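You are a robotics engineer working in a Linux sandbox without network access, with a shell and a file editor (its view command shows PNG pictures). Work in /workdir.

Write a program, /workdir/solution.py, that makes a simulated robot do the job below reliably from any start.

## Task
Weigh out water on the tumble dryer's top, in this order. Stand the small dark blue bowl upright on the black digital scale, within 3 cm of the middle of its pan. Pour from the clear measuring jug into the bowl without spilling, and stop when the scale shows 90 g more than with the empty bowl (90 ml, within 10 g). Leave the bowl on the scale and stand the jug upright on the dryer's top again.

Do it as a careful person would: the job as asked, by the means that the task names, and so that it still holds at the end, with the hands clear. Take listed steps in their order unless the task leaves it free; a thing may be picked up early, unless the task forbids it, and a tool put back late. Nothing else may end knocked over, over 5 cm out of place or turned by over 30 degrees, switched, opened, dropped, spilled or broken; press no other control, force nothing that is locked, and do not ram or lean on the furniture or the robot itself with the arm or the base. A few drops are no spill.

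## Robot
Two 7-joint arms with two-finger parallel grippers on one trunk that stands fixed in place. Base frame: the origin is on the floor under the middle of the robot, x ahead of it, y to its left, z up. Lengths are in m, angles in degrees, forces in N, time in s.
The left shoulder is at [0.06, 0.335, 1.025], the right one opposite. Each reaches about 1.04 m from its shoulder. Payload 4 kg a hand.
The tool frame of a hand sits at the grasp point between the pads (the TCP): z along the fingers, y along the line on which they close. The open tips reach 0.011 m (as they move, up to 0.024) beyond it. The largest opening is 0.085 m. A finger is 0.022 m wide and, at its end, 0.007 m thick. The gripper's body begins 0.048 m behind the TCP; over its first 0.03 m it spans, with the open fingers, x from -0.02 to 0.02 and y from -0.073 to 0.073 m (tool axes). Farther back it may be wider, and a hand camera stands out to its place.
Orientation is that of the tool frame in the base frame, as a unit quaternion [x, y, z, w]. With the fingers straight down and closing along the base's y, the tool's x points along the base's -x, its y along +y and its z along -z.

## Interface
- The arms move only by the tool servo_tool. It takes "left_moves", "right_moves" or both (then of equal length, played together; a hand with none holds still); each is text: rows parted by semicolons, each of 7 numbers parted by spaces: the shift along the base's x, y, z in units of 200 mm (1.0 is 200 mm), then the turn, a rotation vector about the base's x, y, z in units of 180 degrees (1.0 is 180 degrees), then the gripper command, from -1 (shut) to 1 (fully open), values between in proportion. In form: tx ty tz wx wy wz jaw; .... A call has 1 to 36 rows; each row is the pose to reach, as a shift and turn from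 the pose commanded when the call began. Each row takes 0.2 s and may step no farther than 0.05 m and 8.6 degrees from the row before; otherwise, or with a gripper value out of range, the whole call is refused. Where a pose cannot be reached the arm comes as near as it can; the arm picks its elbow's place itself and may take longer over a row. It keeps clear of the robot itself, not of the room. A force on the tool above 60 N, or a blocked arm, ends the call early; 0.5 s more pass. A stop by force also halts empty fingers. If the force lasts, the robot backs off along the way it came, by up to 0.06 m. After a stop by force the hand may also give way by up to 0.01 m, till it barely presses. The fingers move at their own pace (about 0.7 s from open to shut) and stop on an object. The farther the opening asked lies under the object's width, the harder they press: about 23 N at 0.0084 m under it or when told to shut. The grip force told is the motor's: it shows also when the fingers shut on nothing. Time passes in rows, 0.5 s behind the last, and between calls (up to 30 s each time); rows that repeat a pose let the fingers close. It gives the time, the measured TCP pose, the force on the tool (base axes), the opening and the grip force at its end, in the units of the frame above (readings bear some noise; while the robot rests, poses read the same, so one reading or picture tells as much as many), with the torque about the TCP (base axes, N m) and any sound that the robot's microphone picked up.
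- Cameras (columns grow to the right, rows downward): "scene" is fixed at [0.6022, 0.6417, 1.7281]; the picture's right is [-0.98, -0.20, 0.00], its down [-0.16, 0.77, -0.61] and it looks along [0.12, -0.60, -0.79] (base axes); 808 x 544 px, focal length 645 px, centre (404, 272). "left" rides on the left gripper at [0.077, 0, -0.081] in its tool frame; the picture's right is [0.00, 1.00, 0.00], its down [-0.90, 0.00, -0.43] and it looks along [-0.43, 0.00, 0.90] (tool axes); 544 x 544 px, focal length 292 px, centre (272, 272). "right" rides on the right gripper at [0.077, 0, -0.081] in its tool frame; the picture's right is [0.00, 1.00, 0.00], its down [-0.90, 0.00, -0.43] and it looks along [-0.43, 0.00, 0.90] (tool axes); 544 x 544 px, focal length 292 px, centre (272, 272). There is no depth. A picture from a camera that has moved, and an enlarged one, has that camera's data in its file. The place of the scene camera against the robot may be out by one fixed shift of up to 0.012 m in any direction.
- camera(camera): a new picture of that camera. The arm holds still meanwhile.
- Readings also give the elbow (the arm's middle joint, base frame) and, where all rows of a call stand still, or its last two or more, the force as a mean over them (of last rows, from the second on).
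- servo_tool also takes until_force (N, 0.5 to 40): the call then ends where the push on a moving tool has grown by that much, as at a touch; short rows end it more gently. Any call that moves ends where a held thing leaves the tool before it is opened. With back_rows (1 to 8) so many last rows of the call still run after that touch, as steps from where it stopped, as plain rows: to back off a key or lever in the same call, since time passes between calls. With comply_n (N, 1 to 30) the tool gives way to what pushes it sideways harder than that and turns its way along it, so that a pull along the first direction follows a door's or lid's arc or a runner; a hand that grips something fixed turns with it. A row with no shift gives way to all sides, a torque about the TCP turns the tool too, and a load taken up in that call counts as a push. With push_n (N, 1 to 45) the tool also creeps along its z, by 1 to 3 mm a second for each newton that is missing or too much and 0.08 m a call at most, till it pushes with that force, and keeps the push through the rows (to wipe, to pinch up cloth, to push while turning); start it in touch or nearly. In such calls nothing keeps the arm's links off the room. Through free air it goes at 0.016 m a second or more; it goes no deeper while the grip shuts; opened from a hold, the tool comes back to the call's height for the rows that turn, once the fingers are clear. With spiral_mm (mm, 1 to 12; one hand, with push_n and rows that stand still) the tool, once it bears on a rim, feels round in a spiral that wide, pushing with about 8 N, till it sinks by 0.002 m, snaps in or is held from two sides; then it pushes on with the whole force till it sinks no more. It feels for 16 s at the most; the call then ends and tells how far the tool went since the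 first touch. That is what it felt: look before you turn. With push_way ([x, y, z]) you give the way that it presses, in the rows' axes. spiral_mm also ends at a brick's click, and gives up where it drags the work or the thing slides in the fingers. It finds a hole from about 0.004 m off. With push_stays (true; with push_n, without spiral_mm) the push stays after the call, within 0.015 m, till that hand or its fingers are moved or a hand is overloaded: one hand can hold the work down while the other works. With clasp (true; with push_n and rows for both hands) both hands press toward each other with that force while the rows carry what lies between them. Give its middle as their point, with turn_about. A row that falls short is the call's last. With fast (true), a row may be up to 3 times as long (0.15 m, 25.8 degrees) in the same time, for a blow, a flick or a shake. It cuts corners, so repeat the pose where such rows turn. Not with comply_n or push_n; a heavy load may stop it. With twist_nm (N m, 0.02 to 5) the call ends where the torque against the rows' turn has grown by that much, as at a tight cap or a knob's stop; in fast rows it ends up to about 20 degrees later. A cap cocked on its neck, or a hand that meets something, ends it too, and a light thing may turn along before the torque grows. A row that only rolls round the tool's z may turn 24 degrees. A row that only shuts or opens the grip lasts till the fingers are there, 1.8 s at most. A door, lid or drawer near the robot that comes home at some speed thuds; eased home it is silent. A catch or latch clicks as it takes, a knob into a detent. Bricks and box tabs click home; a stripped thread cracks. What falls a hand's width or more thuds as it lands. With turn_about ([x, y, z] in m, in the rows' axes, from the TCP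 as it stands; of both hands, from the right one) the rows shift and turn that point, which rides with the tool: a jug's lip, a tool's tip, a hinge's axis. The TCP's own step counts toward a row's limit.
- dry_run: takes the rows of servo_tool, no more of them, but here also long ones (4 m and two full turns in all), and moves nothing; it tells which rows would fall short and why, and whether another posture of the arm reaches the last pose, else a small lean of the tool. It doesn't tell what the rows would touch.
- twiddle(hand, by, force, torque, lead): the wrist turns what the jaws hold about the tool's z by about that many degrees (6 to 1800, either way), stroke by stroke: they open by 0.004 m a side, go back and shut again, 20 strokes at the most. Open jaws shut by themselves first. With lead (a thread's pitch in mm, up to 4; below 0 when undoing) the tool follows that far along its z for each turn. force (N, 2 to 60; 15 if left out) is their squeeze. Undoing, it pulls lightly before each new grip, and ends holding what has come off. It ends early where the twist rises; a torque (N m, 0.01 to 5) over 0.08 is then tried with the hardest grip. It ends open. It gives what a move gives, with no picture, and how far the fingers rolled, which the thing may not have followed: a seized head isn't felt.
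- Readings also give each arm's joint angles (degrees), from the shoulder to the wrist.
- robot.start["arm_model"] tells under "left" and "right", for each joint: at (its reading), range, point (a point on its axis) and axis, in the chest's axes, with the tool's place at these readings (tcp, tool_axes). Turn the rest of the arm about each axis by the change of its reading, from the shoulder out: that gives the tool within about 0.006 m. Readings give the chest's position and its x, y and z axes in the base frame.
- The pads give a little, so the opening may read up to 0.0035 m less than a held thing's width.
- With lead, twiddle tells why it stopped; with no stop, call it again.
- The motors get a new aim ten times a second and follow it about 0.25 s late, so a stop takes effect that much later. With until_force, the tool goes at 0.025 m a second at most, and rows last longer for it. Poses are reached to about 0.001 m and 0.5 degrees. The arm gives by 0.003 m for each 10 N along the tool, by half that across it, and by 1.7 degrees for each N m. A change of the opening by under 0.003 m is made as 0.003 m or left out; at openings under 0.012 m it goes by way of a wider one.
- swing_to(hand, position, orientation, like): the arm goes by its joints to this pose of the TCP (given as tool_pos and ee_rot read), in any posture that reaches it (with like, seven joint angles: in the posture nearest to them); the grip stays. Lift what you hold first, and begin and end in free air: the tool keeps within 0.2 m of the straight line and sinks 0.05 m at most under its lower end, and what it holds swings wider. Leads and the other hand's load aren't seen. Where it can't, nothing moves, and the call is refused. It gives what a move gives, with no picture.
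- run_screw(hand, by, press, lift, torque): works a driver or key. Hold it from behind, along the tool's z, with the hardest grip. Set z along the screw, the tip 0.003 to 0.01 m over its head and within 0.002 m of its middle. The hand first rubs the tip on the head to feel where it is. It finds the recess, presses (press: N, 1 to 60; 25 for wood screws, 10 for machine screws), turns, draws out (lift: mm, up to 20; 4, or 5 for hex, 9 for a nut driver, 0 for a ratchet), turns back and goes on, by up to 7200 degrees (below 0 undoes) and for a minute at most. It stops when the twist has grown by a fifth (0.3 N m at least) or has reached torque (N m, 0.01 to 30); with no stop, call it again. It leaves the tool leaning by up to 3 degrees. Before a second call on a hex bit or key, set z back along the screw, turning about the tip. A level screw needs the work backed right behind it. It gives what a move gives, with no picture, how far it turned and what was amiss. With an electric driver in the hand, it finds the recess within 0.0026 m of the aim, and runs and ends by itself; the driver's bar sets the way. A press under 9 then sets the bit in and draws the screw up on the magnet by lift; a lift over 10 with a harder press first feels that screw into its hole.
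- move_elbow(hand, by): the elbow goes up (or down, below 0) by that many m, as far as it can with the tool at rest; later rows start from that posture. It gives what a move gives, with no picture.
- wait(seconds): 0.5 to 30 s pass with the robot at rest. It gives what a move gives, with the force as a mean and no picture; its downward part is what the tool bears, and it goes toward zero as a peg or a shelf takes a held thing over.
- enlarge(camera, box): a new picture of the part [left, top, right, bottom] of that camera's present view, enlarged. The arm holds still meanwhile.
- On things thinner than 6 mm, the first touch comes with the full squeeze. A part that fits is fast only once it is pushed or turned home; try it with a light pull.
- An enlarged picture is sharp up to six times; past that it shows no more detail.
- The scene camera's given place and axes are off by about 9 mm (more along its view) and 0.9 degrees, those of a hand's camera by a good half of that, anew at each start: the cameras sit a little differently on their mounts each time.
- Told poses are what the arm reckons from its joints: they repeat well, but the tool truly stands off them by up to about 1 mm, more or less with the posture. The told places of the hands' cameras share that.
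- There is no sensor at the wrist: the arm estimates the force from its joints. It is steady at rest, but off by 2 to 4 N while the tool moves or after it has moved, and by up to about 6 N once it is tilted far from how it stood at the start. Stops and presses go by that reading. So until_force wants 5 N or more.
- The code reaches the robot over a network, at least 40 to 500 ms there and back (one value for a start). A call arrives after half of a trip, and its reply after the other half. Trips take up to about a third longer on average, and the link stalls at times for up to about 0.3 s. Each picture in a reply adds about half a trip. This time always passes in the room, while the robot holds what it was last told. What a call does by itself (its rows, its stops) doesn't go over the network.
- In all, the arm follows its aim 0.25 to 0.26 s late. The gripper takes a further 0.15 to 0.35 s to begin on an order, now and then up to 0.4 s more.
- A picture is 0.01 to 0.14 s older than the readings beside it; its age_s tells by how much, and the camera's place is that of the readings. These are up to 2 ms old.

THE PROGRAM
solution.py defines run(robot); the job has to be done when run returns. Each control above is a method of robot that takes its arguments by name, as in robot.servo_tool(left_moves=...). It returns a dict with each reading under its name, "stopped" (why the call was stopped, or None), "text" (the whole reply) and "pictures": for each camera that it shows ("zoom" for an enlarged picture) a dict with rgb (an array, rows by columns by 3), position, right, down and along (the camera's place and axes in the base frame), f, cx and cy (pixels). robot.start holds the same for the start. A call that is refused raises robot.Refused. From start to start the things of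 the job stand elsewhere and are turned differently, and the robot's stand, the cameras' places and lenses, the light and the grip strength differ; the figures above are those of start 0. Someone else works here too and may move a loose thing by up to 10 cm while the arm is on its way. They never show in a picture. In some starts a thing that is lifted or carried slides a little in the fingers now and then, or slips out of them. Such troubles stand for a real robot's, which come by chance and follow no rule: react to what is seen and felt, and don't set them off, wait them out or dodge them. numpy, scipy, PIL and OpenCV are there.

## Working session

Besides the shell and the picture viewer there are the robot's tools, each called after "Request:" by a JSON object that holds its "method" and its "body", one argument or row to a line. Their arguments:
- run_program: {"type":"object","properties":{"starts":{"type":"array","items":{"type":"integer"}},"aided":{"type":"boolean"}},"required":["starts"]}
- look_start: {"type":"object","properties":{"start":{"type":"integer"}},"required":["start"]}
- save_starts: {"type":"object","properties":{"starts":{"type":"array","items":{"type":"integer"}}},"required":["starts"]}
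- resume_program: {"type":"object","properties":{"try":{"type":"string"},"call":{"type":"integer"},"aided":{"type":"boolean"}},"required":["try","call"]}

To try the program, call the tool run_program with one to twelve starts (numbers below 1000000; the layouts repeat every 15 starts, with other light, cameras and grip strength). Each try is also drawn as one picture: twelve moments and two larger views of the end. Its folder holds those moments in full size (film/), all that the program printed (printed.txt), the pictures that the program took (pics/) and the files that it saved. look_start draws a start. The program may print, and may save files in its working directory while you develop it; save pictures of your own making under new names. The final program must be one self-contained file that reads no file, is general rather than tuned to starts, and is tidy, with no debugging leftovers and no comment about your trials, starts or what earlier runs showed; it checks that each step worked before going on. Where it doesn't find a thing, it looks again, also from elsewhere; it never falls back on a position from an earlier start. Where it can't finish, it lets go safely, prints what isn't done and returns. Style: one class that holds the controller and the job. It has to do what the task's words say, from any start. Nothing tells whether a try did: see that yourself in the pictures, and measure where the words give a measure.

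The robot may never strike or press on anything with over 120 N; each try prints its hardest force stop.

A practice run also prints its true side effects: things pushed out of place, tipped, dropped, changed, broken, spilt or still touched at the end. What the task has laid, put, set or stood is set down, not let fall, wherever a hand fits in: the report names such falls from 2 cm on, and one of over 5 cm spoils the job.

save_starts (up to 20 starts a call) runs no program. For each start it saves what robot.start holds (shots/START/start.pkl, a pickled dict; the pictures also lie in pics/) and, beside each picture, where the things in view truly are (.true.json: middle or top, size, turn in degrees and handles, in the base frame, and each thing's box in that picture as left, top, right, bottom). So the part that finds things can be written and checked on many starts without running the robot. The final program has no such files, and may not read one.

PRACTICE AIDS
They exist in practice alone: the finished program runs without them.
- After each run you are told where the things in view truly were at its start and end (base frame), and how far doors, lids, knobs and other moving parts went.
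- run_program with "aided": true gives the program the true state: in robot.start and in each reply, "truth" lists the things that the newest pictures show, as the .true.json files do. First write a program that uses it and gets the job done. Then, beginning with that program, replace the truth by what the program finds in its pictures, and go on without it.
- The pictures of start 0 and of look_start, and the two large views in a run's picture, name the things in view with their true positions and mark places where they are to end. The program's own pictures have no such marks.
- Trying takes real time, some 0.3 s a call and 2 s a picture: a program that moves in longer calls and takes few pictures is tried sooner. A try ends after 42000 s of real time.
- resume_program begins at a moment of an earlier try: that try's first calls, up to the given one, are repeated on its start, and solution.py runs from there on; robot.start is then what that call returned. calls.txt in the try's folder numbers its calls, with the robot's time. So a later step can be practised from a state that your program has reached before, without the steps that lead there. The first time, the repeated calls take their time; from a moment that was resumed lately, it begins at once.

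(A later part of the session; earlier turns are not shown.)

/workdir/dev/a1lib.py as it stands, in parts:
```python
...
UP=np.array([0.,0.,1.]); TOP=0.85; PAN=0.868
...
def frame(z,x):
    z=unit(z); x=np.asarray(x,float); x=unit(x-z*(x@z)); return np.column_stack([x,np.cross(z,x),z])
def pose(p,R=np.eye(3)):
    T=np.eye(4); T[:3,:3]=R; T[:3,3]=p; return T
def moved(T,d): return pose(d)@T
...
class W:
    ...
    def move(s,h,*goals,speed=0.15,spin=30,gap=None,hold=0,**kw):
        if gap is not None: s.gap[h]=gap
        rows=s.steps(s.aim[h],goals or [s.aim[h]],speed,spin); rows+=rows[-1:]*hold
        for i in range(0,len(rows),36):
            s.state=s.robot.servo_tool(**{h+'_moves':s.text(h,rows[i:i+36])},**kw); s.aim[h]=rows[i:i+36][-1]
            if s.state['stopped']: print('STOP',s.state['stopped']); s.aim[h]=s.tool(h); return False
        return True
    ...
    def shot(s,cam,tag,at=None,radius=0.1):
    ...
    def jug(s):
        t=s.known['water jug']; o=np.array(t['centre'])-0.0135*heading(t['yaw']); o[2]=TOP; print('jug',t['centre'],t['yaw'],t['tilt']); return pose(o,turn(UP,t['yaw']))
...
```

Request:
{"method": "run_program", "body": {
  "starts": [15,16,17,18,19,21,23,24,26,27,28],
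  "aided": true
}}

```text
start 15: the program ran to its end; ended at 120 s after 70 calls; force stops 0; side effects: none; picture: runs/013_start15/film.png
truly, at the start (base frame, m): lather bowl middle [0.884, 0.25, 0.871], turned -145.0 degrees; powder scale pan top [0.768, 0.07, 0.868], turned -90.0 degrees; water jug middle [0.741, -0.163, 0.922], turned 62.0 degrees; tumble dryer top top [0.882, 0.05, 0.85], turned -90.0 degrees
truly, at the end (base frame, m): lather bowl middle [0.768, 0.068, 0.889], turned -146.0 degrees; powder scale pan top [0.768, 0.07, 0.868], turned -90.0 degrees; water jug middle [0.75, -0.165, 0.922], turned -55.0 degrees; tumble dryer top top [0.882, 0.05, 0.85], turned -90.0 degrees; powder scale tare button middle [0.664, 0.015, 0.869], slid to -0.0 (shut 0.0, open 0.002); powder scale middle [0.75, 0.07, 0.859], turned -90.0 degrees; tumble dryer program dial middle [0.583, 0.055, 0.776], turned to 0.0 degrees (shut 0.0, open 315.0); tumble dryer water tank middle [0.665, 0.238, 0.768], slid to 0.0 (shut 0.0, open 0.2); vinegar bowl middle [0.74, -0.41, 0.876], turned -90.0 degrees; kettle switch middle [0.903, -0.127, 0.888], turned to 0.0 degrees (shut 0.0, open 14.0); washing machine soap drawer middle [0.684, -0.394, 0.77], slid to 0.0 (shut 0.0, open 0.2); kettle lid middle [1.001, -0.075, 1.065], turned to -0.0 degrees (shut 0.0, open 82.0); kettle middle [1.0, -0.103, 0.964], turned -90.0 degrees; lid middle [1.02, -0.48, 0.964], turned -98.0 degrees; detergent cup middle [0.78, -0.6, 0.88], turned -90.0 degrees; laundry pod tub middle [1.02, -0.48, 0.908], turned -98.0 degrees
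truly, parts that move: powder scale tare button slides from 0 (shut) to 2 (open) mm: -0 at the start, -0 to -0 on the way, -0 at the end; tumble dryer start button slides from 0 (shut) to 2 (open) mm: -0 at the start, -0 to -0 on the way, -0 at the end; tumble dryer power button slides from 0 (shut) to 2 (open) mm: -0 at the start, -0 to -0 on the way, -0 at the end; tumble dryer program dial turns from 0 (shut) to 315 (open) degrees: 0 at the start, 0 to 0 on the way, 0 at the end; tumble dryer water tank slides from 0 (shut) to 200 (open) mm: 0 at the start, 0 to 0 on the way, 0 at the end; kettle lid turns from 0 (shut) to 82 (open) degrees: -0 at the start, -0 to -0 on the way, -0 at the end; cold tap turns from 0 (shut) to 85 (open) degrees: 0 at the start, 0 to 0 on the way, 0 at the end; kettle switch turns from 0 (shut) to 14 (open) degrees: 0 at the start, 0 to 0 on the way, 0 at the end

start 16: the program ran to its end; ended at 108 s after 76 calls; force stops 0; side effects: none; picture: runs/013_start16/film.png
truly, at the start (base frame, m): lather bowl middle [0.695, 0.184, 0.871], turned -60.0 degrees; powder scale pan top [0.768, 0.02, 0.868], turned -90.0 degrees; water jug middle [0.686, -0.235, 0.922], turned -84.0 degrees; tumble dryer top top [0.882, 0.0, 0.85], turned -90.0 degrees; powder scale tare button middle [0.664, -0.035, 0.869], slid to -0.0 (shut 0.0, open 0.002)
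truly, at the end (base frame, m): lather bowl middle [0.768, 0.018, 0.889], turned -59.0 degrees; powder scale pan top [0.768, 0.02, 0.868], turned -90.0 degrees; water jug middle [0.747, -0.215, 0.922], turned -90.0 degrees; tumble dryer top top [0.882, 0.0, 0.85], turned -90.0 degrees; powder scale tare button middle [0.664, -0.035, 0.869], slid to -0.0 (shut 0.0, open 0.002); powder scale middle [0.75, 0.02, 0.859], turned -90.0 degrees; tumble dryer program dial middle [0.583, 0.005, 0.776], turned to 0.0 degrees (shut 0.0, open 315.0); tumble dryer water tank middle [0.665, 0.188, 0.768], slid to 0.0 (shut 0.0, open 0.2); vinegar bowl middle [0.74, -0.46, 0.876], turned -90.0 degrees; kettle switch middle [0.903, -0.178, 0.888], turned to 0.0 degrees (shut 0.0, open 14.0); tumble dryer power button middle [0.591, -0.15, 0.76], slid to -0.0 (shut 0.0, open 0.002); washing machine soap drawer middle [0.684, -0.445, 0.77], slid to 0.0 (shut 0.0, open 0.2); kettle lid middle [1.001, -0.126, 1.065], turned to -0.0 degrees (shut 0.0, open 82.0); kettle middle [1.0, -0.154, 0.964], turned -90.0 degrees; detergent cup middle [0.78, -0.65, 0.88], turned -90.0 degrees; kettle base middle [1.0, -0.122, 0.861], turned -90.0 degrees
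truly, parts that move: powder scale tare button slides from 0 (shut) to 2 (open) mm: -0 at the start, -0 to -0 on the way, -0 at the end; tumble dryer power button slides from 0 (shut) to 2 (open) mm: -0 at the start, -0 to -0 on the way, -0 at the end; tumble dryer start button slides from 0 (shut) to 2 (open) mm: -0 at the start, -0 to -0 on the way, -0 at the end; tumble dryer program dial turns from 0 (shut) to 315 (open) degrees: 0 at the start, 0 to 0 on the way, 0 at the end; tumble dryer water tank slides from 0 (shut) to 200 (open) mm: 0 at the start, 0 to 0 on the way, 0 at the end; kettle switch turns from 0 (shut) to 14 (open) degrees: 0 at the start, 0 to 0 on the way, 0 at the end; kettle lid turns from 0 (shut) to 82 (open) degrees: -0 at the start, -0 to -0 on the way, -0 at the end; washing machine soap drawer slides from 0 (shut) to 200 (open) mm: 0 at the start, 0 to 0 on the way, 0 at the end

start 17: the program ran to its end; ended at 148 s after 86 calls; force stops 0; side effects: none; picture: runs/013_start17/film.png
truly, at the start (base frame, m): lather bowl middle [0.674, 0.222, 0.871], turned 96.0 degrees; powder scale pan top [0.768, 0.07, 0.868], turned -90.0 degrees; water jug middle [0.711, -0.178, 0.922], turned 94.0 degrees; tumble dryer top top [0.882, 0.05, 0.85], turned -90.0 degrees; powder scale tare button middle [0.664, 0.015, 0.869], slid to -0.0 (shut 0.0, open 0.002); tumble dryer program dial middle [0.583, 0.055, 0.776], turned to 0.0 degrees (shut 0.0, open 315.0)
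truly, at the end (base frame, m): lather bowl middle [0.732, 0.229, 0.871], turned 96.0 degrees; powder scale pan top [0.768, 0.07, 0.868], turned -90.0 degrees; water jug middle [0.752, -0.164, 0.922], turned -77.0 degrees; tumble dryer top top [0.882, 0.05, 0.85], turned -90.0 degrees; powder scale tare button middle [0.664, 0.015, 0.869], slid to -0.0 (shut 0.0, open 0.002); powder scale middle [0.75, 0.07, 0.859], turned -90.0 degrees; tumble dryer program dial middle [0.583, 0.055, 0.776], turned to 0.0 degrees (shut 0.0, open 315.0); tumble dryer water tank middle [0.665, 0.238, 0.768], slid to 0.0 (shut 0.0, open 0.2); vinegar bowl middle [0.74, -0.41, 0.876], turned -90.0 degrees; kettle switch middle [0.903, -0.127, 0.888], turned to 0.0 degrees (shut 0.0, open 14.0); washing machine soap drawer middle [0.684, -0.394, 0.77], slid to 0.0 (shut 0.0, open 0.2); tumble dryer start button middle [0.591, -0.205, 0.76], slid to -0.0 (shut 0.0, open 0.002); kettle lid middle [1.001, -0.075, 1.065], turned to -0.0 degrees (shut 0.0, open 82.0); kettle middle [1.0, -0.103, 0.964], turned -90.0 degrees; detergent cup middle [0.78, -0.6, 0.88], turned -90.0 degrees; lid middle [1.02, -0.48, 0.964], turned -98.0 degrees
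truly, parts that move: powder scale tare button slides from 0 (shut) to 2 (open) mm: -0 at the start, -0 to -0 on the way, -0 at the end; tumble dryer program dial turns from 0 (shut) to 315 (open) degrees: 0 at the start, 0 to 0 on the way, 0 at the end; tumble dryer start button slides from 0 (shut) to 2 (open) mm: -0 at the start, -0 to -0 on the way, -0 at the end; tumble dryer power button slides from 0 (shut) to 2 (open) mm: -0 at the start, -0 to -0 on the way, -0 at the end; tumble dryer water tank slides from 0 (shut) to 200 (open) mm: 0 at the start, 0 to 0 on the way, 0 at the end; kettle switch turns from 0 (shut) to 14 (open) degrees: 0 at the start, 0 to 0 on the way, 0 at the end; kettle lid turns from 0 (shut) to 82 (open) degrees: -0 at the start, -0 to -0 on the way, -0 at the end; washing machine soap drawer slides from 0 (shut) to 200 (open) mm: 0 at the start, 0 to 0 on the way, 0 at the end

start 18: the program ran to its end; ended at 129 s after 70 calls; force stops 0; side effects: none; picture: runs/013_start18/film.png
truly, at the start (base frame, m): lather bowl middle [0.859, 0.158, 0.871], turned 59.0 degrees; powder scale pan top [0.768, -0.03, 0.868], turned -90.0 degrees; water jug middle [0.766, -0.252, 0.922], turned -167.0 degrees; tumble dryer top top [0.882, -0.05, 0.85], turned -90.0 degrees; powder scale tare button middle [0.664, -0.085, 0.869], slid to -0.0 (shut 0.0, open 0.002); tumble dryer water tank middle [0.665, 0.138, 0.768], slid to 0.0 (shut 0.0, open 0.2); tumble dryer program dial middle [0.583, -0.045, 0.776], turned to 0.0 degrees (shut 0.0, open 315.0); powder scale middle [0.75, -0.03, 0.859], turned -90.0 degrees
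truly, at the end (base frame, m): lather bowl middle [0.775, 0.189, 0.871], turned 60.0 degrees; powder scale pan top [0.768, -0.03, 0.868], turned -90.0 degrees; water jug middle [0.747, -0.282, 0.922], turned -101.0 degrees; tumble dryer top top [0.882, -0.05, 0.85], turned -90.0 degrees; powder scale tare button middle [0.664, -0.085, 0.869], slid to -0.0 (shut 0.0, open 0.002); powder scale middle [0.75, -0.03, 0.859], turned -90.0 degrees; tumble dryer program dial middle [0.583, -0.045, 0.776], turned to 0.0 degrees (shut 0.0, open 315.0); tumble dryer water tank middle [0.665, 0.138, 0.768], slid to 0.0 (shut 0.0, open 0.2); vinegar bowl middle [0.74, -0.51, 0.876], turned -90.0 degrees; kettle switch middle [0.903, -0.227, 0.888], turned to 0.0 degrees (shut 0.0, open 14.0); kettle lid middle [1.001, -0.175, 1.065], turned to -0.0 degrees (shut 0.0, open 82.0); kettle middle [1.0, -0.203, 0.964], turned -90.0 degrees; lid middle [1.02, -0.58, 0.964], turned -98.0 degrees
truly, parts that move: powder scale tare button slides from 0 (shut) to 2 (open) mm: -0 at the start, -0 to -0 on the way, -0 at the end; tumble dryer water tank slides from 0 (shut) to 200 (open) mm: 0 at the start, 0 to 0 on the way, 0 at the end; tumble dryer program dial turns from 0 (shut) to 315 (open) degrees: 0 at the start, 0 to 0 on the way, 0 at the end; tumble dryer power button slides from 0 (shut) to 2 (open) mm: -0 at the start, -0 to -0 on the way, -0 at the end; tumble dryer start button slides from 0 (shut) to 2 (open) mm: -0 at the start, -0 to -0 on the way, -0 at the end; kettle lid turns from 0 (shut) to 82 (open) degrees: -0 at the start, -0 to -0 on the way, -0 at the end; cold tap turns from 0 (shut) to 85 (open) degrees: 0 at the start, 0 to 0 on the way, 0 at the end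; kettle switch turns from 0 (shut) to 14 (open) degrees: 0 at the start, 0 to 0 on the way, 0 at the end

start 19: the program ran to its end; ended at 111 s after 76 calls; force stops 0; side effects: none; picture: runs/013_start19/film.png
truly, at the start (base frame, m): lather bowl middle [0.833, 0.22, 0.871], turned -9.0 degrees; powder scale pan top [0.768, 0.07, 0.868], turned -90.0 degrees; water jug middle [0.789, -0.174, 0.922], turned -149.0 degrees; tumble dryer top top [0.882, 0.05, 0.85], turned -90.0 degrees; powder scale tare button middle [0.664, 0.015, 0.869], slid to -0.0 (shut 0.0, open 0.002); tumble dryer power button middle [0.591, -0.1, 0.76], slid to -0.0 (shut 0.0, open 0.002); tumble dryer start button middle [0.591, -0.205, 0.76], slid to -0.0 (shut 0.0, open 0.002); tumble dryer program dial middle [0.583, 0.055, 0.776], turned to 0.0 degrees (shut 0.0, open 315.0); powder scale middle [0.75, 0.07, 0.859], turned -90.0 degrees
truly, at the end (base frame, m): lather bowl middle [0.773, 0.069, 0.889], turned -3.0 degrees; powder scale pan top [0.768, 0.07, 0.868], turned -90.0 degrees; water jug middle [0.749, -0.169, 0.922], turned -86.0 degrees; tumble dryer top top [0.882, 0.05, 0.85], turned -90.0 degrees; powder scale tare button middle [0.664, 0.015, 0.869], slid to -0.0 (shut 0.0, open 0.002); powder scale middle [0.75, 0.07, 0.859], turned -90.0 degrees; tumble dryer program dial middle [0.583, 0.055, 0.776], turned to 0.0 degrees (shut 0.0, open 315.0); tumble dryer water tank middle [0.665, 0.238, 0.768], slid to 0.0 (shut 0.0, open 0.2); vinegar bowl middle [0.74, -0.41, 0.876], turned -90.0 degrees; kettle switch middle [0.903, -0.128, 0.888], turned to 0.0 degrees (shut 0.0, open 14.0); washing machine soap drawer middle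 [0.684, -0.395, 0.77], slid to 0.0 (shut 0.0, open 0.2); kettle lid middle [1.001, -0.076, 1.065], turned to -0.0 degrees (shut 0.0, open 82.0); kettle middle [1.0, -0.104, 0.964], turned -90.0 degrees; detergent cup middle [0.78, -0.6, 0.88], turned -90.0 degrees; lid middle [1.02, -0.48, 0.964], turned -98.0 degrees; kettle base middle [1.0, -0.072, 0.861], turned -90.0 degrees
truly, parts that move: powder scale tare button slides from 0 (shut) to 2 (open) mm: -0 at the start, -0 to -0 on the way, -0 at the end; tumble dryer power button slides from 0 (shut) to 2 (open) mm: -0 at the start, -0 to -0 on the way, -0 at the end; tumble dryer start button slides from 0 (shut) to 2 (open) mm: -0 at the start, -0 to -0 on the way, -0 at the end; tumble dryer program dial turns from 0 (shut) to 315 (open) degrees: 0 at the start, 0 to 0 on the way, 0 at the end; tumble dryer water tank slides from 0 (shut) to 200 (open) mm: 0 at the start, 0 to 0 on the way, 0 at the end; kettle lid turns from 0 (shut) to 82 (open) degrees: -0 at the start, -0 to -0 on the way, -0 at the end; kettle switch turns from 0 (shut) to 14 (open) degrees: 0 at the start, 0 to 0 on the way, 0 at the end; washing machine soap drawer slides from 0 (shut) to 200 (open) mm: 0 at the start, 0 to 0 on the way, 0 at the end

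start 21: the program ran to its end; ended at 109 s after 70 calls; force stops 0; side effects: none; picture: runs/013_start21/film.png
truly, at the start (base frame, m): lather bowl middle [0.845, 0.205, 0.871], turned -120.0 degrees; powder scale pan top [0.818, 0.02, 0.868], turned -90.0 degrees; water jug middle [0.805, -0.199, 0.922], turned -150.0 degrees; tumble dryer top top [0.932, 0.0, 0.85], turned -90.0 degrees; powder scale tare button middle [0.714, -0.035, 0.869], slid to -0.0 (shut 0.0, open 0.002); tumble dryer power button middle [0.641, -0.15, 0.76], slid to -0.0 (shut 0.0, open 0.002); tumble dryer start button middle [0.641, -0.255, 0.76], slid to -0.0 (shut 0.0, open 0.002); tumble dryer program dial middle [0.633, 0.005, 0.776], turned to 0.0 degrees (shut 0.0, open 315.0)
truly, at the end (base frame, m): lather bowl middle [0.819, 0.018, 0.889], turned -119.0 degrees; powder scale pan top [0.818, 0.02, 0.868], turned -90.0 degrees; water jug middle [0.792, -0.216, 0.922], turned -89.0 degrees; tumble dryer top top [0.932, 0.0, 0.85], turned -90.0 degrees; powder scale tare button middle [0.714, -0.035, 0.869], slid to -0.0 (shut 0.0, open 0.002); powder scale middle [0.8, 0.02, 0.859], turned -90.0 degrees; tumble dryer program dial middle [0.633, 0.005, 0.776], turned to 0.0 degrees (shut 0.0, open 315.0); tumble dryer water tank middle [0.715, 0.188, 0.768], slid to 0.0 (shut 0.0, open 0.2); vinegar bowl middle [0.79, -0.46, 0.876], turned -90.0 degrees; tumble dryer start button middle [0.641, -0.255, 0.76], slid to -0.0 (shut 0.0, open 0.002); kettle switch middle [0.953, -0.177, 0.888], turned to 0.0 degrees (shut 0.0, open 14.0); washing machine soap drawer middle [0.734, -0.444, 0.77], slid to 0.0 (shut 0.0, open 0.2); kettle lid middle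 [1.051, -0.125, 1.065], turned to -0.0 degrees (shut 0.0, open 82.0); kettle middle [1.05, -0.153, 0.964], turned -90.0 degrees; detergent cup middle [0.83, -0.65, 0.88], turned -90.0 degrees
truly, parts that move: powder scale tare button slides from 0 (shut) to 2 (open) mm: -0 at the start, -0 to -0 on the way, -0 at the end; tumble dryer power button slides from 0 (shut) to 2 (open) mm: -0 at the start, -0 to -0 on the way, -0 at the end; tumble dryer start button slides from 0 (shut) to 2 (open) mm: -0 at the start, -0 to -0 on the way, -0 at the end; tumble dryer program dial turns from 0 (shut) to 315 (open) degrees: 0 at the start, 0 to 0 on the way, 0 at the end; tumble dryer water tank slides from 0 (shut) to 200 (open) mm: 0 at the start, 0 to 0 on the way, 0 at the end; kettle lid turns from 0 (shut) to 82 (open) degrees: -0 at the start, -0 to -0 on the way, -0 at the end; kettle switch turns from 0 (shut) to 14 (open) degrees: 0 at the start, 0 to 0 on the way, 0 at the end; washing machine soap drawer slides from 0 (shut) to 200 (open) mm: 0 at the start, 0 to 0 on the way, 0 at the end

start 23: the program ran to its end; ended at 94 s after 60 calls; force stops 0; side effects: none; picture: runs/013_start23/film.png
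truly, at the start (base frame, m): lather bowl middle [0.888, 0.2, 0.871], turned -174.0 degrees; powder scale pan top [0.718, 0.07, 0.868], turned -90.0 degrees; water jug middle [0.758, -0.137, 0.922], turned -77.0 degrees; tumble dryer top top [0.832, 0.05, 0.85], turned -90.0 degrees; powder scale tare button middle [0.614, 0.015, 0.869], slid to -0.0 (shut 0.0, open 0.002); tumble dryer power button middle [0.541, -0.1, 0.76], slid to -0.0 (shut 0.0, open 0.002); tumble dryer start button middle [0.541, -0.205, 0.76], slid to -0.0 (shut 0.0, open 0.002); tumble dryer program dial middle [0.533, 0.055, 0.776], turned to 0.0 degrees (shut 0.0, open 315.0); powder scale middle [0.7, 0.07, 0.859], turned -90.0 degrees
truly, at the end (base frame, m): lather bowl middle [0.717, 0.069, 0.889], turned -175.0 degrees; powder scale pan top [0.718, 0.07, 0.868], turned -90.0 degrees; water jug middle [0.758, -0.138, 0.922], turned -76.0 degrees; tumble dryer top top [0.832, 0.05, 0.85], turned -90.0 degrees; powder scale tare button middle [0.614, 0.015, 0.869], slid to -0.0 (shut 0.0, open 0.002); powder scale middle [0.7, 0.07, 0.859], turned -90.0 degrees; tumble dryer program dial middle [0.533, 0.055, 0.776], turned to 0.0 degrees (shut 0.0, open 315.0); tumble dryer water tank middle [0.615, 0.238, 0.768], slid to 0.0 (shut 0.0, open 0.2); kettle switch middle [0.853, -0.128, 0.888], turned to 0.0 degrees (shut 0.0, open 14.0); vinegar bowl middle [0.69, -0.41, 0.876], turned -90.0 degrees; kettle lid middle [0.951, -0.076, 1.065], turned to -0.0 degrees (shut 0.0, open 82.0); kettle middle [0.95, -0.104, 0.964], turned -90.0 degrees; washing machine soap drawer middle [0.634, -0.395, 0.77], slid to 0.0 (shut 0.0, open 0.2); kettle base middle [0.95, -0.072, 0.861],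 turned -90.0 degrees; lid middle [0.97, -0.48, 0.964], turned -98.0 degrees; laundry pod tub middle [0.97, -0.48, 0.908], turned -98.0 degrees
truly, parts that move: powder scale tare button slides from 0 (shut) to 2 (open) mm: -0 at the start, -0 to -0 on the way, -0 at the end; tumble dryer power button slides from 0 (shut) to 2 (open) mm: -0 at the start, -0 to -0 on the way, -0 at the end; tumble dryer start button slides from 0 (shut) to 2 (open) mm: -0 at the start, -0 to -0 on the way, -0 at the end; tumble dryer program dial turns from 0 (shut) to 315 (open) degrees: 0 at the start, 0 to 0 on the way, 0 at the end; kettle switch turns from 0 (shut) to 14 (open) degrees: 0 at the start, 0 to 0 on the way, 0 at the end; kettle lid turns from 0 (shut) to 82 (open) degrees: -0 at the start, -0 to -0 on the way, -0 at the end; tumble dryer water tank slides from 0 (shut) to 200 (open) mm: 0 at the start, 0 to 0 on the way, 0 at the end; cold tap turns from 0 (shut) to 85 (open) degrees: 0 at the start, 0 to 0 on the way, 0 at the end

start 24: the program ran to its end; ended at 134 s after 92 calls; force stops 0; side effects: none; picture: runs/013_start24/film.png
truly, at the start (base frame, m): lather bowl middle [0.798, 0.288, 0.871], turned 146.0 degrees; powder scale pan top [0.768, 0.07, 0.868], turned -90.0 degrees; water jug middle [0.774, -0.133, 0.922], turned 101.0 degrees; tumble dryer top top [0.882, 0.05, 0.85], turned -90.0 degrees
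truly, at the end (base frame, m): lather bowl middle [0.773, 0.071, 0.889], turned 152.0 degrees; water jug middle [0.747, -0.166, 0.922], turned -91.0 degrees; tumble dryer top top [0.882, 0.05, 0.85], turned -90.0 degrees; powder scale tare button middle [0.664, 0.015, 0.869], slid to -0.0 (shut 0.0, open 0.002); powder scale middle [0.75, 0.07, 0.859], turned -90.0 degrees; tumble dryer program dial middle [0.583, 0.055, 0.776], turned to 0.0 degrees (shut 0.0, open 315.0); tumble dryer water tank middle [0.665, 0.238, 0.768], slid to 0.0 (shut 0.0, open 0.2); vinegar bowl middle [0.74, -0.41, 0.876], turned -90.0 degrees; kettle switch middle [0.903, -0.128, 0.888], turned to 0.0 degrees (shut 0.0, open 14.0); tumble dryer start button middle [0.591, -0.205, 0.76], slid to -0.0 (shut 0.0, open 0.002); washing machine soap drawer middle [0.684, -0.395, 0.77], slid to 0.0 (shut 0.0, open 0.2); kettle lid middle [1.001, -0.076, 1.065], turned to -0.0 degrees (shut 0.0, open 82.0); kettle middle [1.0, -0.104, 0.964], turned -90.0 degrees; detergent cup middle [0.78, -0.6, 0.88], turned -90.0 degrees; lid middle [1.02, -0.48, 0.964], turned -98.0 degrees
truly, parts that move: powder scale tare button slides from 0 (shut) to 2 (open) mm: -0 at the start, -0 to -0 on the way, -0 at the end; tumble dryer start button slides from 0 (shut) to 2 (open) mm: -0 at the start, -0 to -0 on the way, -0 at the end; tumble dryer power button slides from 0 (shut) to 2 (open) mm: -0 at the start, -0 to -0 on the way, -0 at the end; tumble dryer program dial turns from 0 (shut) to 315 (open) degrees: 0 at the start, 0 to 0 on the way, 0 at the end; tumble dryer water tank slides from 0 (shut) to 200 (open) mm: 0 at the start, 0 to 0 on the way, 0 at the end; kettle switch turns from 0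 (shut) to 14 (open) degrees: 0 at the start, 0 to 0 on the way, 0 at the end; kettle lid turns from 0 (shut) to 82 (open) degrees: -0 at the start, -0 to -0 on the way, -0 at the end; washing machine soap drawer slides from 0 (shut) to 200 (open) mm: 0 at the start, 0 to 0 on the way, 0 at the end

start 26: the program ran to its end; ended at 136 s after 86 calls; force stops 0; side effects: none; picture: runs/013_start26/film.png
truly, at the start (base frame, m): lather bowl middle [0.859, 0.218, 0.871], turned -175.0 degrees; powder scale pan top [0.768, 0.07, 0.868], turned -90.0 degrees; water jug middle [0.749, -0.139, 0.922], turned 73.0 degrees; tumble dryer top top [0.882, 0.05, 0.85], turned -90.0 degrees
truly, at the end (base frame, m): lather bowl middle [0.769, 0.069, 0.889], turned -176.0 degrees; powder scale pan top [0.768, 0.07, 0.868], turned -90.0 degrees; water jug middle [0.748, -0.169, 0.922], turned -92.0 degrees; tumble dryer top top [0.882, 0.05, 0.85], turned -90.0 degrees; powder scale tare button middle [0.664, 0.015, 0.869], slid to -0.0 (shut 0.0, open 0.002); powder scale middle [0.75, 0.07, 0.859], turned -90.0 degrees; tumble dryer program dial middle [0.583, 0.055, 0.776], turned to 0.0 degrees (shut 0.0, open 315.0); tumble dryer water tank middle [0.665, 0.238, 0.768], slid to 0.0 (shut 0.0, open 0.2); vinegar bowl middle [0.74, -0.41, 0.876], turned -90.0 degrees; kettle switch middle [0.903, -0.128, 0.888], turned to 0.0 degrees (shut 0.0, open 14.0); washing machine soap drawer middle [0.684, -0.395, 0.77], slid to 0.0 (shut 0.0, open 0.2); kettle lid middle [1.001, -0.076, 1.065], turned to -0.0 degrees (shut 0.0, open 82.0); kettle middle [1.0, -0.104, 0.964], turned -90.0 degrees; detergent cup middle [0.78, -0.6, 0.88],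 turned -90.0 degrees; lid middle [1.02, -0.48, 0.964], turned -98.0 degrees
truly, parts that move: powder scale tare button slides from 0 (shut) to 2 (open) mm: -0 at the start, -0 to -0 on the way, -0 at the end; tumble dryer start button slides from 0 (shut) to 2 (open) mm: -0 at the start, -0 to -0 on the way, -0 at the end; tumble dryer power button slides from 0 (shut) to 2 (open) mm: -0 at the start, -0 to -0 on the way, -0 at the end; tumble dryer program dial turns from 0 (shut) to 315 (open) degrees: 0 at the start, 0 to 0 on the way, 0 at the end; tumble dryer water tank slides from 0 (shut) to 200 (open) mm: 0 at the start, 0 to 0 on the way, 0 at the end; kettle lid turns from 0 (shut) to 82 (open) degrees: -0 at the start, -0 to -0 on the way, -0 at the end; kettle switch turns from 0 (shut) to 14 (open) degrees: 0 at the start, 0 to 0 on the way, 0 at the end; washing machine soap drawer slides from 0 (shut) to 200 (open) mm: 0 at the start, 0 to 0 on the way, 0 at the end

start 27: the program ran to its end; ended at 159 s after 86 calls; force stops 0; side effects: none; picture: runs/013_start27/film.png
truly, at the start (base frame, m): lather bowl middle [0.938, 0.156, 0.871], turned 145.0 degrees; powder scale pan top [0.768, 0.02, 0.868], turned -90.0 degrees; water jug middle [0.762, -0.222, 0.922], turned 82.0 degrees; tumble dryer top top [0.882, 0.0, 0.85], turned -90.0 degrees; powder scale tare button middle [0.664, -0.035, 0.869], slid to -0.0 (shut 0.0, open 0.002); tumble dryer program dial middle [0.583, 0.005, 0.776], turned to 0.0 degrees (shut 0.0, open 315.0); tumble dryer water tank middle [0.665, 0.188, 0.768], slid to 0.0 (shut 0.0, open 0.2); powder scale middle [0.75, 0.02, 0.859], turned -90.0 degrees
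truly, at the end (base frame, m): lather bowl middle [0.766, 0.019, 0.889], turned 141.0 degrees; powder scale pan top [0.768, 0.02, 0.868], turned -90.0 degrees; water jug middle [0.752, -0.217, 0.922], turned -75.0 degrees; tumble dryer top top [0.882, 0.0, 0.85], turned -90.0 degrees; powder scale tare button middle [0.664, -0.035, 0.869], slid to -0.0 (shut 0.0, open 0.002); powder scale middle [0.75, 0.02, 0.859], turned -90.0 degrees; tumble dryer program dial middle [0.583, 0.005, 0.776], turned to 0.0 degrees (shut 0.0, open 315.0); tumble dryer water tank middle [0.665, 0.188, 0.768], slid to 0.0 (shut 0.0, open 0.2); vinegar bowl middle [0.74, -0.46, 0.876], turned -90.0 degrees; kettle switch middle [0.903, -0.178, 0.888], turned to 0.0 degrees (shut 0.0, open 14.0); tumble dryer power button middle [0.591, -0.15, 0.76], slid to -0.0 (shut 0.0, open 0.002); washing machine soap drawer middle [0.684, -0.445, 0.77], slid to 0.0 (shut 0.0, open 0.2); tumble dryer start button middle [0.591, -0.255, 0.76], slid to -0.0 (shut 0.0, open 0.002); kettle lid middle [1.001, -0.126, 1.065], turned to -0.0 degrees (shut 0.0, open 82.0); kettle middle [1.0, -0.154, 0.964], turned -90.0 degrees; detergent cup middle [0.78, -0.65, 0.88], turned -90.0 degrees
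truly, parts that move: powder scale tare button slides from 0 (shut) to 2 (open) mm: -0 at the start, -0 to -0 on the way, -0 at the end; tumble dryer program dial turns from 0 (shut) to 315 (open) degrees: 0 at the start, 0 to 0 on the way, 0 at the end; tumble dryer water tank slides from 0 (shut) to 200 (open) mm: 0 at the start, 0 to 0 on the way, 0 at the end; tumble dryer power button slides from 0 (shut) to 2 (open) mm: -0 at the start, -0 to -0 on the way, -0 at the end; tumble dryer start button slides from 0 (shut) to 2 (open) mm: -0 at the start, -0 to -0 on the way, -0 at the end; kettle lid turns from 0 (shut) to 82 (open) degrees: -0 at the start, -0 to -0 on the way, -0 at the end; kettle switch turns from 0 (shut) to 14 (open) degrees: 0 at the start, 0 to 0 on the way, 0 at the end; cold tap turns from 0 (shut) to 85 (open) degrees: 0 at the start, 0 to 0 on the way, 0 at the end

start 28: the program ran to its end; ended at 126 s after 70 calls; force stops 0; side effects: none; picture: runs/013_start28/film.png
truly, at the start (base frame, m): lather bowl middle [0.858, 0.247, 0.871], turned -118.0 degrees; powder scale pan top [0.768, 0.02, 0.868], turned -90.0 degrees; water jug middle [0.676, -0.19, 0.922], turned 154.0 degrees; tumble dryer top top [0.882, 0.0, 0.85], turned -90.0 degrees; powder scale tare button middle [0.664, -0.035, 0.869], slid to -0.0 (shut 0.0, open 0.002); tumble dryer program dial middle [0.583, 0.005, 0.776], turned to 0.0 degrees (shut 0.0, open 315.0); tumble dryer water tank middle [0.665, 0.188, 0.768], slid to 0.0 (shut 0.0, open 0.2); powder scale middle [0.75, 0.02, 0.859], turned -90.0 degrees
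truly, at the end (base frame, m): lather bowl middle [0.769, 0.018, 0.889], turned -117.0 degrees; powder scale pan top [0.768, 0.02, 0.868], turned -90.0 degrees; water jug middle [0.743, -0.216, 0.922], turned -105.0 degrees; tumble dryer top top [0.882, 0.0, 0.85], turned -90.0 degrees; powder scale tare button middle [0.664, -0.035, 0.869], slid to -0.0 (shut 0.0, open 0.002); powder scale middle [0.75, 0.02, 0.859], turned -90.0 degrees; tumble dryer program dial middle [0.583, 0.005, 0.776], turned to 0.0 degrees (shut 0.0, open 315.0); tumble dryer water tank middle [0.665, 0.188, 0.768], slid to 0.0 (shut 0.0, open 0.2); vinegar bowl middle [0.74, -0.46, 0.876], turned -90.0 degrees; kettle switch middle [0.903, -0.178, 0.888], turned to 0.0 degrees (shut 0.0, open 14.0); washing machine soap drawer middle [0.684, -0.445, 0.77], slid to 0.0 (shut 0.0, open 0.2); kettle lid middle [1.001, -0.126, 1.065], turned to -0.0 degrees (shut 0.0, open 82.0); kettle middle [1.0, -0.154, 0.964], turned -90.0 degrees
truly, parts that move: powder scale tare button slides from 0 (shut) to 2 (open) mm: -0 at the start, -0 to -0 on the way, -0 at the end; tumble dryer program dial turns from 0 (shut) to 315 (open) degrees: 0 at the start, 0 to 0 on the way, 0 at the end; tumble dryer water tank slides from 0 (shut) to 200 (open) mm: 0 at the start, 0 to 0 on the way, 0 at the end; tumble dryer power button slides from 0 (shut) to 2 (open) mm: -0 at the start, -0 to -0 on the way, -0 at the end; tumble dryer start button slides from 0 (shut) to 2 (open) mm: -0 at the start, -0 to -0 on the way, -0 at the end; cold tap turns from 0 (shut) to 85 (open) degrees: 0 at the start, 0 to 0 on the way, 0 at the end; kettle switch turns from 0 (shut) to 14 (open) degrees: 0 at the start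, 0 to 0 on the way, 0 at the end; kettle lid turns from 0 (shut) to 82 (open) degrees: -0 at the start, -0 to -0 on the way, -0 at the end
```

```bash
cd /workdir/runs; for s in 17 18; do echo == $s; sed -n 1,24p 013_start$s/log.txt | cut -c1-62 | grep -v "^pan\|^swing"; done; grep -E "MOVED|DRY" 013*/log.txt | cut -c1-250; for d in 013*; do echo $d $(stat -c %y $d/solution.py | cut -c12-19) $(stat -c %y $d/log.txt | cut -c12-19) $(grep -E "^(shut|lift|turned|down)" $d/log.txt | sed -E 's/^(...)[a-z]* t [0-9.]+ \[[^ ]+ [^ ]+ ([0-9.]+)\].* F \[[^ ]+ [^ ]+ ([-0-9.]+)\].*gap ([0-9.]+).*/\1:\2,\3,\4/' | tr '\n' ' ' | sed 's/,0\.0*/,/g'); done
```

```text
== 17
bowl [0.674, 0.222, 0.871] 0
jug [0.711, -0.178, 0.922] 94.0 0
bowl grip (-20, 115, np.float64(0.645246300092902))
hover t 24.2 [0.6539, 0.2576, 0.9642] err [ 1.  -0.   0.3] [-0
bowl [0.674, 0.222, 0.871] 0
bowl [0.732, 0.229, 0.871] 0
shut t 30.2 [0.6525, 0.258, 0.8939] err [-0.4  0.4 -0. ] [-0.1
bowl [0.732, 0.229, 0.871] 0
lift t 31.6 [0.6529, 0.2572, 0.9258] err [ 0.  -0.4 -0.1] [-0.
bowl [0.732, 0.229, 0.871] 0
over t 34.3 [0.747, 0.1051, 0.9268] err [ 0.1 -0.5  0.9] [-0.0
bowl [0.732, 0.229, 0.871] 0
down t 36.3 [0.747, 0.1053, 0.9121] err [ 0.1 -0.3 -0.3] [-0.1
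back t 42.7 [0.5441, 0.185, 1.1783] err [-0.5  0.1 -0.2] [-0.0
bowl [0.732, 0.229, 0.871] 0
jug [0.711, -0.178, 0.922] 94.0 0
look t 44.7 [0.6155, -0.1978, 1.1399] err [ 0.2 -0.   0.4] [ 0
jug [0.711, -0.178, 0.922] 94.0 0
jug [0.711, -0.178, 0.922] 94.0 0
== 18
bowl [0.859, 0.158, 0.871] 0
jug [0.766, -0.252, 0.922] -167.0 0
bowl grip (-20, 115, np.float64(0.6994281876944729))
hover t 26.2 [0.8375, 0.1938, 0.9633] err [-0.4  0.2 -0.6] [ 0
bowl [0.859, 0.158, 0.871] 0
bowl [0.775, 0.189, 0.871] 0
shut t 32.8 [0.8378, 0.1936, 0.8943] err [-0.1 -0.   0.4] [ 0.
bowl [0.775, 0.189, 0.871] 0
lift t 34.3 [0.8376, 0.1935, 0.9261] err [-0.3 -0.1  0.2] [ 0.
bowl [0.775, 0.189, 0.871] 0
over t 37.7 [0.7473, 0.0059, 0.9258] err [ 0.4  0.3 -0.1] [ 0.
bowl [0.775, 0.189, 0.871] 0
down t 40.1 [0.7469, 0.0058, 0.9123] err [ 0.   0.2 -0.1] [ 0.
back t 47.2 [0.5446, 0.1851, 1.1776] err [ 0.   0.2 -0.9] [-0.
bowl [0.775, 0.189, 0.871] 0
jug [0.766, -0.252, 0.922] -167.0 0
look t 50.4 [0.6829, -0.2553, 1.1395] err [ 0.4 -0.  -0. ] [-0
jug [0.766, -0.252, 0.922] -167.0 0
jug [0.766, -0.252, 0.922] -167.0 0
013_start16/log.txt:MOVED bowl
013_start16/log.txt:MOVED bowl
013_start17/log.txt:DRY right hand would fall short: row 1, 2, 3, 4 (row 1: the arm would meet the other arm; short by 0.005 m and 2.0 degrees; no clear posture reaches the last pose from here; it does with the tool turned by [4.0, 13.0, 7.0] degrees
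013_start18/log.txt:DRY right hand would fall short: row 1, 2, 3, 4 (row 1: the arm would meet the other arm; short by 0.043 m and 20.0 degrees; no clear posture reaches the last pose from here; it does with the tool turned by [3.0, 1.0, 15.0] degree
013_start19/log.txt:MOVED bowl
013_start19/log.txt:MOVED bowl
013_start23/log.txt:MOVED bowl
013_start23/log.txt:MOVED bowl
013_start24/log.txt:MOVED bowl
013_start24/log.txt:MOVED bowl
013_start15 08:17:14 08:20:19 shu:0.8931,-0.2,88 lif:0.9258,-1.5,88 dow:0.912,-2.4,88 shu:0.9892,7,65 lif:1.0038,-7.2,68 tur:1.0039,-9.5,68 dow:0.9895,3,68 shu:0.9523,-0.1,104 lif:0.9775,-8.7,108 dow:0.9543,-0.6,95
013_start16 08:17:44 08:20:36 shu:0.8934,-0.3,68 lif:0.9264,-3.4,68 dow:0.9121,-2.9,68 shu:0.9889,4,52 lif:1.0033,-8.6,52 tur:1.003,-8.1,52 dow:0.9887,-0.9,52 shu:0.9526,-0.2,1 lif:0.978,-7.2,1 dow:0.9541,-5.4,96
013_start17 08:18:15 08:22:50 shu:0.8939,-0.1, lif:0.9258,-1.1, dow:0.9121,5, shu:0.9901,1.2,54 lif:1.0046,-7.7,54 tur:1.0039,-8.9,54 dow:0.9901,1.2,54 shu:0.9882,-1.3,51 lif:1.0042,-8.8,51 tur:1.0036,-8.0,51 dow:0.9882,1,51 shu:0.9528,1.7,99 lif:0.977,-10.0,99 dow:0.9527,-3.1,95
013_start18 08:17:01 08:21:10 shu:0.8943,5, lif:0.9261,-0.4, dow:0.9123,1.7, shu:0.9885,1.6,6 lif:1.0033,-6.4,6 tur:1.0032,-8.1,6 dow:0.9888,-2.5,6 shu:0.9527,-2.1,99 lif:0.9775,-8.5,104 dow:0.9432,-3.9,96
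013_start19 08:17:14 08:20:40 shu:0.8932,1.5,55 lif:0.926,-1.5,47 dow:0.9137,1.7,4 shu:0.9893,-0.5,65 lif:1.0036,-8.1,65 tur:1.0042,-7.7,65 dow:0.9892,1.0,65 shu:0.9532,3.6,1 lif:0.9768,-6.5,1 dow:0.9562,1,95
013_start21 08:18:30 08:21:34 shu:0.8934,8,48 lif:0.9265,-0.7,48 dow:0.9124,-0.3,48 shu:0.9894,-0.2,64 lif:1.0035,-6.8,68 tur:1.0034,-7.1,68 dow:0.9893,1.9,68 shu:0.9525,2,104 lif:0.9772,-7.4,104 dow:0.953,-0.3,96
013_start23 08:17:43 08:20:14 shu:0.8933,3.2,81 lif:0.9263,-0.7,81 dow:0.9116,2.3,81 shu:0.9531,4.4,1 lif:0.9774,-3.4,1 dow:0.9544,-1.3,96
013_start24 08:17:17 08:20:51 shu:0.8935,-0.6,8 lif:0.9264,-3.4,8 dow:0.9136,-0.4,8 shu:0.9893,2.7,63 lif:1.0045,-7.8,63 tur:1.005,-4.4,67 dow:0.9893,-0.2,67 shu:0.9877,1.8,53 lif:1.0024,-6.5,53 tur:1.0037,-6.7,53 dow:0.9879,1.6,53 shu:0.9529,3.6,101 lif:0.978,-5.7,101 dow:0.9558,-1.0,97
013_start26 08:18:02 08:21:27 shu:0.8932,2.3,83 lif:0.9266,-1.5,83 dow:0.9117,,83 shu:0.989,-1.5,65 lif:1.0041,-9.8,65 tur:1.0038,-9.3,65 dow:0.9885,-1.9,65 shu:0.9884,-2.1,52 lif:1.0029,-10.4,52 tur:1.0032,-10.4,57 dow:0.9882,-5.7,57 shu:0.9537,-1.7,99 lif:0.9774,-9.2,99 dow:0.9537,-6.3,96
013_start27 08:17:58 08:22:05 shu:0.8935,1.3,79 lif:0.9259,-1.2,79 dow:0.912,-1.9,79 shu:0.989,2.3,56 lif:1.0037,-6.2,56 tur:1.0042,-7.0,56 dow:0.989,-3.4,56 shu:0.9889,1.7,53 lif:1.003,-7.3,53 tur:1.0035,-6.6,53 dow:0.9887,3.1,53 shu:0.9532,1.8,99 lif:0.9769,-9.0,125 dow:0.9549,5,96
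013_start28 08:18:31 08:21:30 shu:0.8933,1.0,48 lif:0.9265,-2.4,48 dow:0.9122,4,48 shu:0.9884,1.9,44 lif:1.0035,-6.4,44 tur:1.0032,-6.8,44 dow:0.9884,-2.4,44 shu:0.9531,6.0,1 lif:0.9774,-3.9,1 dow:0.953,,96
```

```bash
cd /workdir/runs; for s in 16 19 23 24; do echo == $s; grep -E "^(bowl \[|MOVED|hover|shut)" 013_start$s/log.txt | head -13 | cut -c1-42 | tr '\n' ';'; done; echo; echo == 18; tail -14 013_start18/log.txt | cut -c1-175; echo == 27;  tail -11 013_start27/log.txt | cut -c1-175
```

```text
== 16
bowl [0.695, 0.184, 0.871] 0;hover t 22.7 [0.6771, 0.2218, 0.9637] err ;bowl [0.72, 0.182, 0.871] 0;MOVED bowl;hover t 23.8 [0.7023, 0.2189, 0.9636] err ;bowl [0.77, 0.179, 0.871] 0;MOVED bowl;hover t 25.1 [0.7522, 0.2163, 0.9636] err ;bowl [0.77, 0.179, 0.871] 0;bowl [0.77, 0.179, 0.871] 0;shut t 30.7 [0.7522, 0.2165, 0.8934] err [;bowl [0.77, 0.179, 0.871] 0;bowl [0.77, 0.178, 0.907] 4;== 19
bowl [0.833, 0.22, 0.871] 0;hover t 24.2 [0.8115, 0.2561, 0.9637] err ;bowl [0.789, 0.256, 0.871] 0;MOVED bowl;hover t 25.4 [0.768, 0.2913, 0.9645] err [;bowl [0.784, 0.26, 0.871] 0;MOVED bowl;hover t 26.5 [0.7595, 0.2942, 0.9644] err ;bowl [0.784, 0.26, 0.871] 0;bowl [0.784, 0.26, 0.871] 0;shut t 31.9 [0.7596, 0.2935, 0.8932] err [;bowl [0.784, 0.26, 0.871] 0;bowl [0.786, 0.259, 0.905] 5;== 23
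bowl [0.888, 0.2, 0.871] 0;hover t 25.6 [0.8717, 0.2384, 0.9643] err ;bowl [0.91, 0.158, 0.871] 0;MOVED bowl;hover t 27.1 [0.8903, 0.1951, 0.9643] err ;bowl [0.934, 0.112, 0.871] 0;MOVED bowl;hover t 29.1 [0.9262, 0.1533, 0.9639] err ;bowl [0.934, 0.112, 0.871] 0;bowl [0.934, 0.112, 0.871] 0;shut t 35.3 [0.9265, 0.1531, 0.8933] err [;bowl [0.934, 0.112, 0.871] 0;bowl [0.933, 0.111, 0.906] 4;== 24
bowl [0.798, 0.288, 0.871] 0;hover t 18.7 [0.7739, 0.3219, 0.9634] err ;bowl [0.743, 0.265, 0.871] 0;MOVED bowl;hover t 19.9 [0.7188, 0.2988, 0.9637] err ;bowl [0.706, 0.25, 0.871] 0;MOVED bowl;hover t 21.1 [0.6845, 0.2859, 0.9638] err ;bowl [0.706, 0.25, 0.871] 0;bowl [0.706, 0.25, 0.871] 0;shut t 26.4 [0.685, 0.2856, 0.8935] err [ ;bowl [0.706, 0.25, 0.871] 0;bowl [0.709, 0.25, 0.904] 5;
== 18
at t 91.8 [0.7383, -0.3453, 0.9523] err [-0.   0.2 -0.3] [0.09 0.11 0.07] F [0.9, 1.5, -3.6] M [-0.63, -0.29, -0.33] gap 0.0283 q [-25  48 -32 119  -4 -58  25] 
jug [0.748, -0.264, 0.922] -90.0 0
shut t 94.2 [0.7381, -0.3455, 0.9527] err [-0.2  0.   0.1] [ 0.89  0.21 -0.04] F [0.8, 1.4, -2.1] M [-0.02, -0.22, -0.38] gap 0.0099 q [-25  48 -32 119  -4 -58  25] 
swing t 99.6 [0.6064, 0.0435, 1.0006] err [-0.  -0.3  0.3] [ 0.01  0.22 -0.02] F [1.3, 1.0, -0.5] M [-0.02, -0.25, -0.46] gap 0.0853 q [ -9  35 -37 125  12 -41   2] 
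watch t 99.6 [0.6064, 0.0435, 1.0006] err [-0.  -0.3  0.3] [ 0.01  0.22 -0.02] F [1.3, 1.0, -0.5] M [-0.02, -0.25, -0.46] gap 0.0853 q [ -9  35 -37 125  12 -41   2] 
jug [0.748, -0.264, 0.923] -90.0 0
lift t 103.0 [0.7384, -0.346, 0.9775] err [ 0.1 -0.5 -0.1] [-0.21 -0.05  0.27] F [0.8, 2.9, -8.5] M [-1.18, 0.26, -0.53] gap 0.0104 q [-25  45 -32 119  -6 -54  25] 
jug [0.748, -0.266, 0.942] -90.0 4
15 t 111.5 [0.7646, -0.0323, 0.9936] err [ -0.7 -18.  -23. ] [ 1.041e+01 -1.000e-02  3.800e-01] F [-1.2, 0.9, -9.2] M [-0.98, -0.24, -0.38] gap 0.0104 q [ 17  52 -33  94 -48 -
jug [0.774, 0.046, 0.956] -90.0 5
DRY right hand would fall short: row 1, 2, 3, 4 (row 1: the arm would meet the other arm; short by 0.043 m and 20.0 degrees; no clear posture reaches the last pose from here; 
STOP stopped in row 6 (right hand): the force on the tool changed by as much as was asked; the commanded pose now lies on the row's line, as far along as the tool got
down t 122.4 [0.7405, -0.3662, 0.9432] err [0. 0. 0.] [0. 0. 0.] F [0.2, 2.7, -3.9] M [-0.96, 0.19, -0.48] gap 0.0096 q [-31  52 -33 118   6 -58  12] stopped in row 6 (right h
jug [0.747, -0.282, 0.922] -101.0 0
== 27
shut t 129.6 [0.7622, -0.2951, 0.9532] err [-0.1  0.3  0.6] [ 0.74  0.24 -0.09] F [2.4, 1.9, 1.8] M [0.61, 0.29, -0.22] gap 0.0099 q [-27  50 -33 112  14 -47  18] 
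swing t 135.0 [0.6063, 0.0936, 1.0] err [-0.1 -0.2 -0.3] [ 0.01  0.22 -0.02] F [4.3, 1.2, 0.6] M [-0.16, 0.29, -0.5] gap 0.0851 q [-17  34 -35 128  24 -41  -5] 
watch t 135.0 [0.6063, 0.0936, 1.0] err [-0.1 -0.2 -0.3] [ 0.01  0.22 -0.02] F [4.3, 1.2, 0.6] M [-0.16, 0.29, -0.5] gap 0.0851 q [-17  34 -35 128  24 -41  -5] 
jug [0.752, -0.215, 0.923] -76.0 0
lift t 138.6 [0.7629, -0.2957, 0.9769] err [ 0.6 -0.3 -0.7] [-0.33  0.11 -0.19] F [1.4, 1.3, -9.0] M [-0.31, -0.04, -0.22] gap 0.0125 q [-27  47 -33 112  13 -44  18] 
jug [0.755, -0.22, 0.934] -77.0 9
15 t 143.9 [0.7567, -0.1837, 1.0163] err [ 0.1 -0.4 -0.1] [ 0.33 -0.02  0.31] F [2.0, 2.7, -7.4] M [-0.2, 0.36, -0.41] gap 0.0132 q [  7  40 -22 109 -37 -54  44] 
jug [0.764, -0.12, 0.955] -88.0 22
STOP stopped in row 6 (right hand): the force on the tool changed by as much as was asked; the commanded pose now lies on the row's line, as far along as the tool got
down t 151.6 [0.7637, -0.2977, 0.9549] err [0. 0. 0.] [0. 0. 0.] F [3.6, 1.5, 0.5] M [0.04, 0.54, -0.27] gap 0.0096 q [-28  51 -33 112  16 -48  16] stopped in row 6 (right han
jug [0.752, -0.217, 0.922] -75.0 0
```

```bash
cd /workdir/dev; tail -26 ../runs/013_start27/calls.txt | head -12 | tr '\n' ';'; cat > g1.py <<'E'
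def run(robot):
    robot.start['pictures'].update(robot.camera(camera='right')['pictures'])
    s=W(robot); h='right'; s.gap[h]=0.028
    for pitch,zg,depth in [(15,0.100,0.010),(30,0.095,0.010),(30,0.095,0.004),(40,0.088,0.004),(15,0.100,0.002),(15,0.100,0.010)]:
        s.shot(h,'pre'); J=s.jug(); p=np.radians(pitch); z=np.array([0,np.cos(p),-np.sin(p)]); G=J@pose(np.array([0.095,0,zg])-depth*z,frame(z,UP)); pre=moved(G,-G[:3,2]*0.06)
        s.move(h,pre,gap=0.028); s.move(h,G,speed=0.05); s.move(h,gap=0,hold=3); g0=s.state['right_finger_gap']; s.shot(h,'shut'); j0=s.known['water jug']
        s.move(h,moved(G,UP*0.03),speed=0.03,hold=5); s.shot(h,'lift'); j=s.known['water jug']
        print('=>',pitch,zg,depth,'gap',g0,s.state['right_finger_gap'],'force',s.state['right_gripper_force'],j0['centre'],j0['tilt'],j['centre'],j['tilt'])
        s.move(h,G,speed=0.02); s.move(h,gap=0.028,hold=3); s.move(h,pre,speed=0.06)
E
cat a1lib.py g1.py > ../solution.py
```

```text
61 114.2 s servo_tool;62 119.3 s swing_to;63 119.6 s camera;64 120.1 s dry_run;65 122.4 s servo_tool;66 122.7 s camera;67 126.9 s servo_tool;68 127.2 s camera;69 129.6 s servo_tool;70 135.0 s swing_to;71 135.3 s camera;72 135.8 s enlarge;
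```

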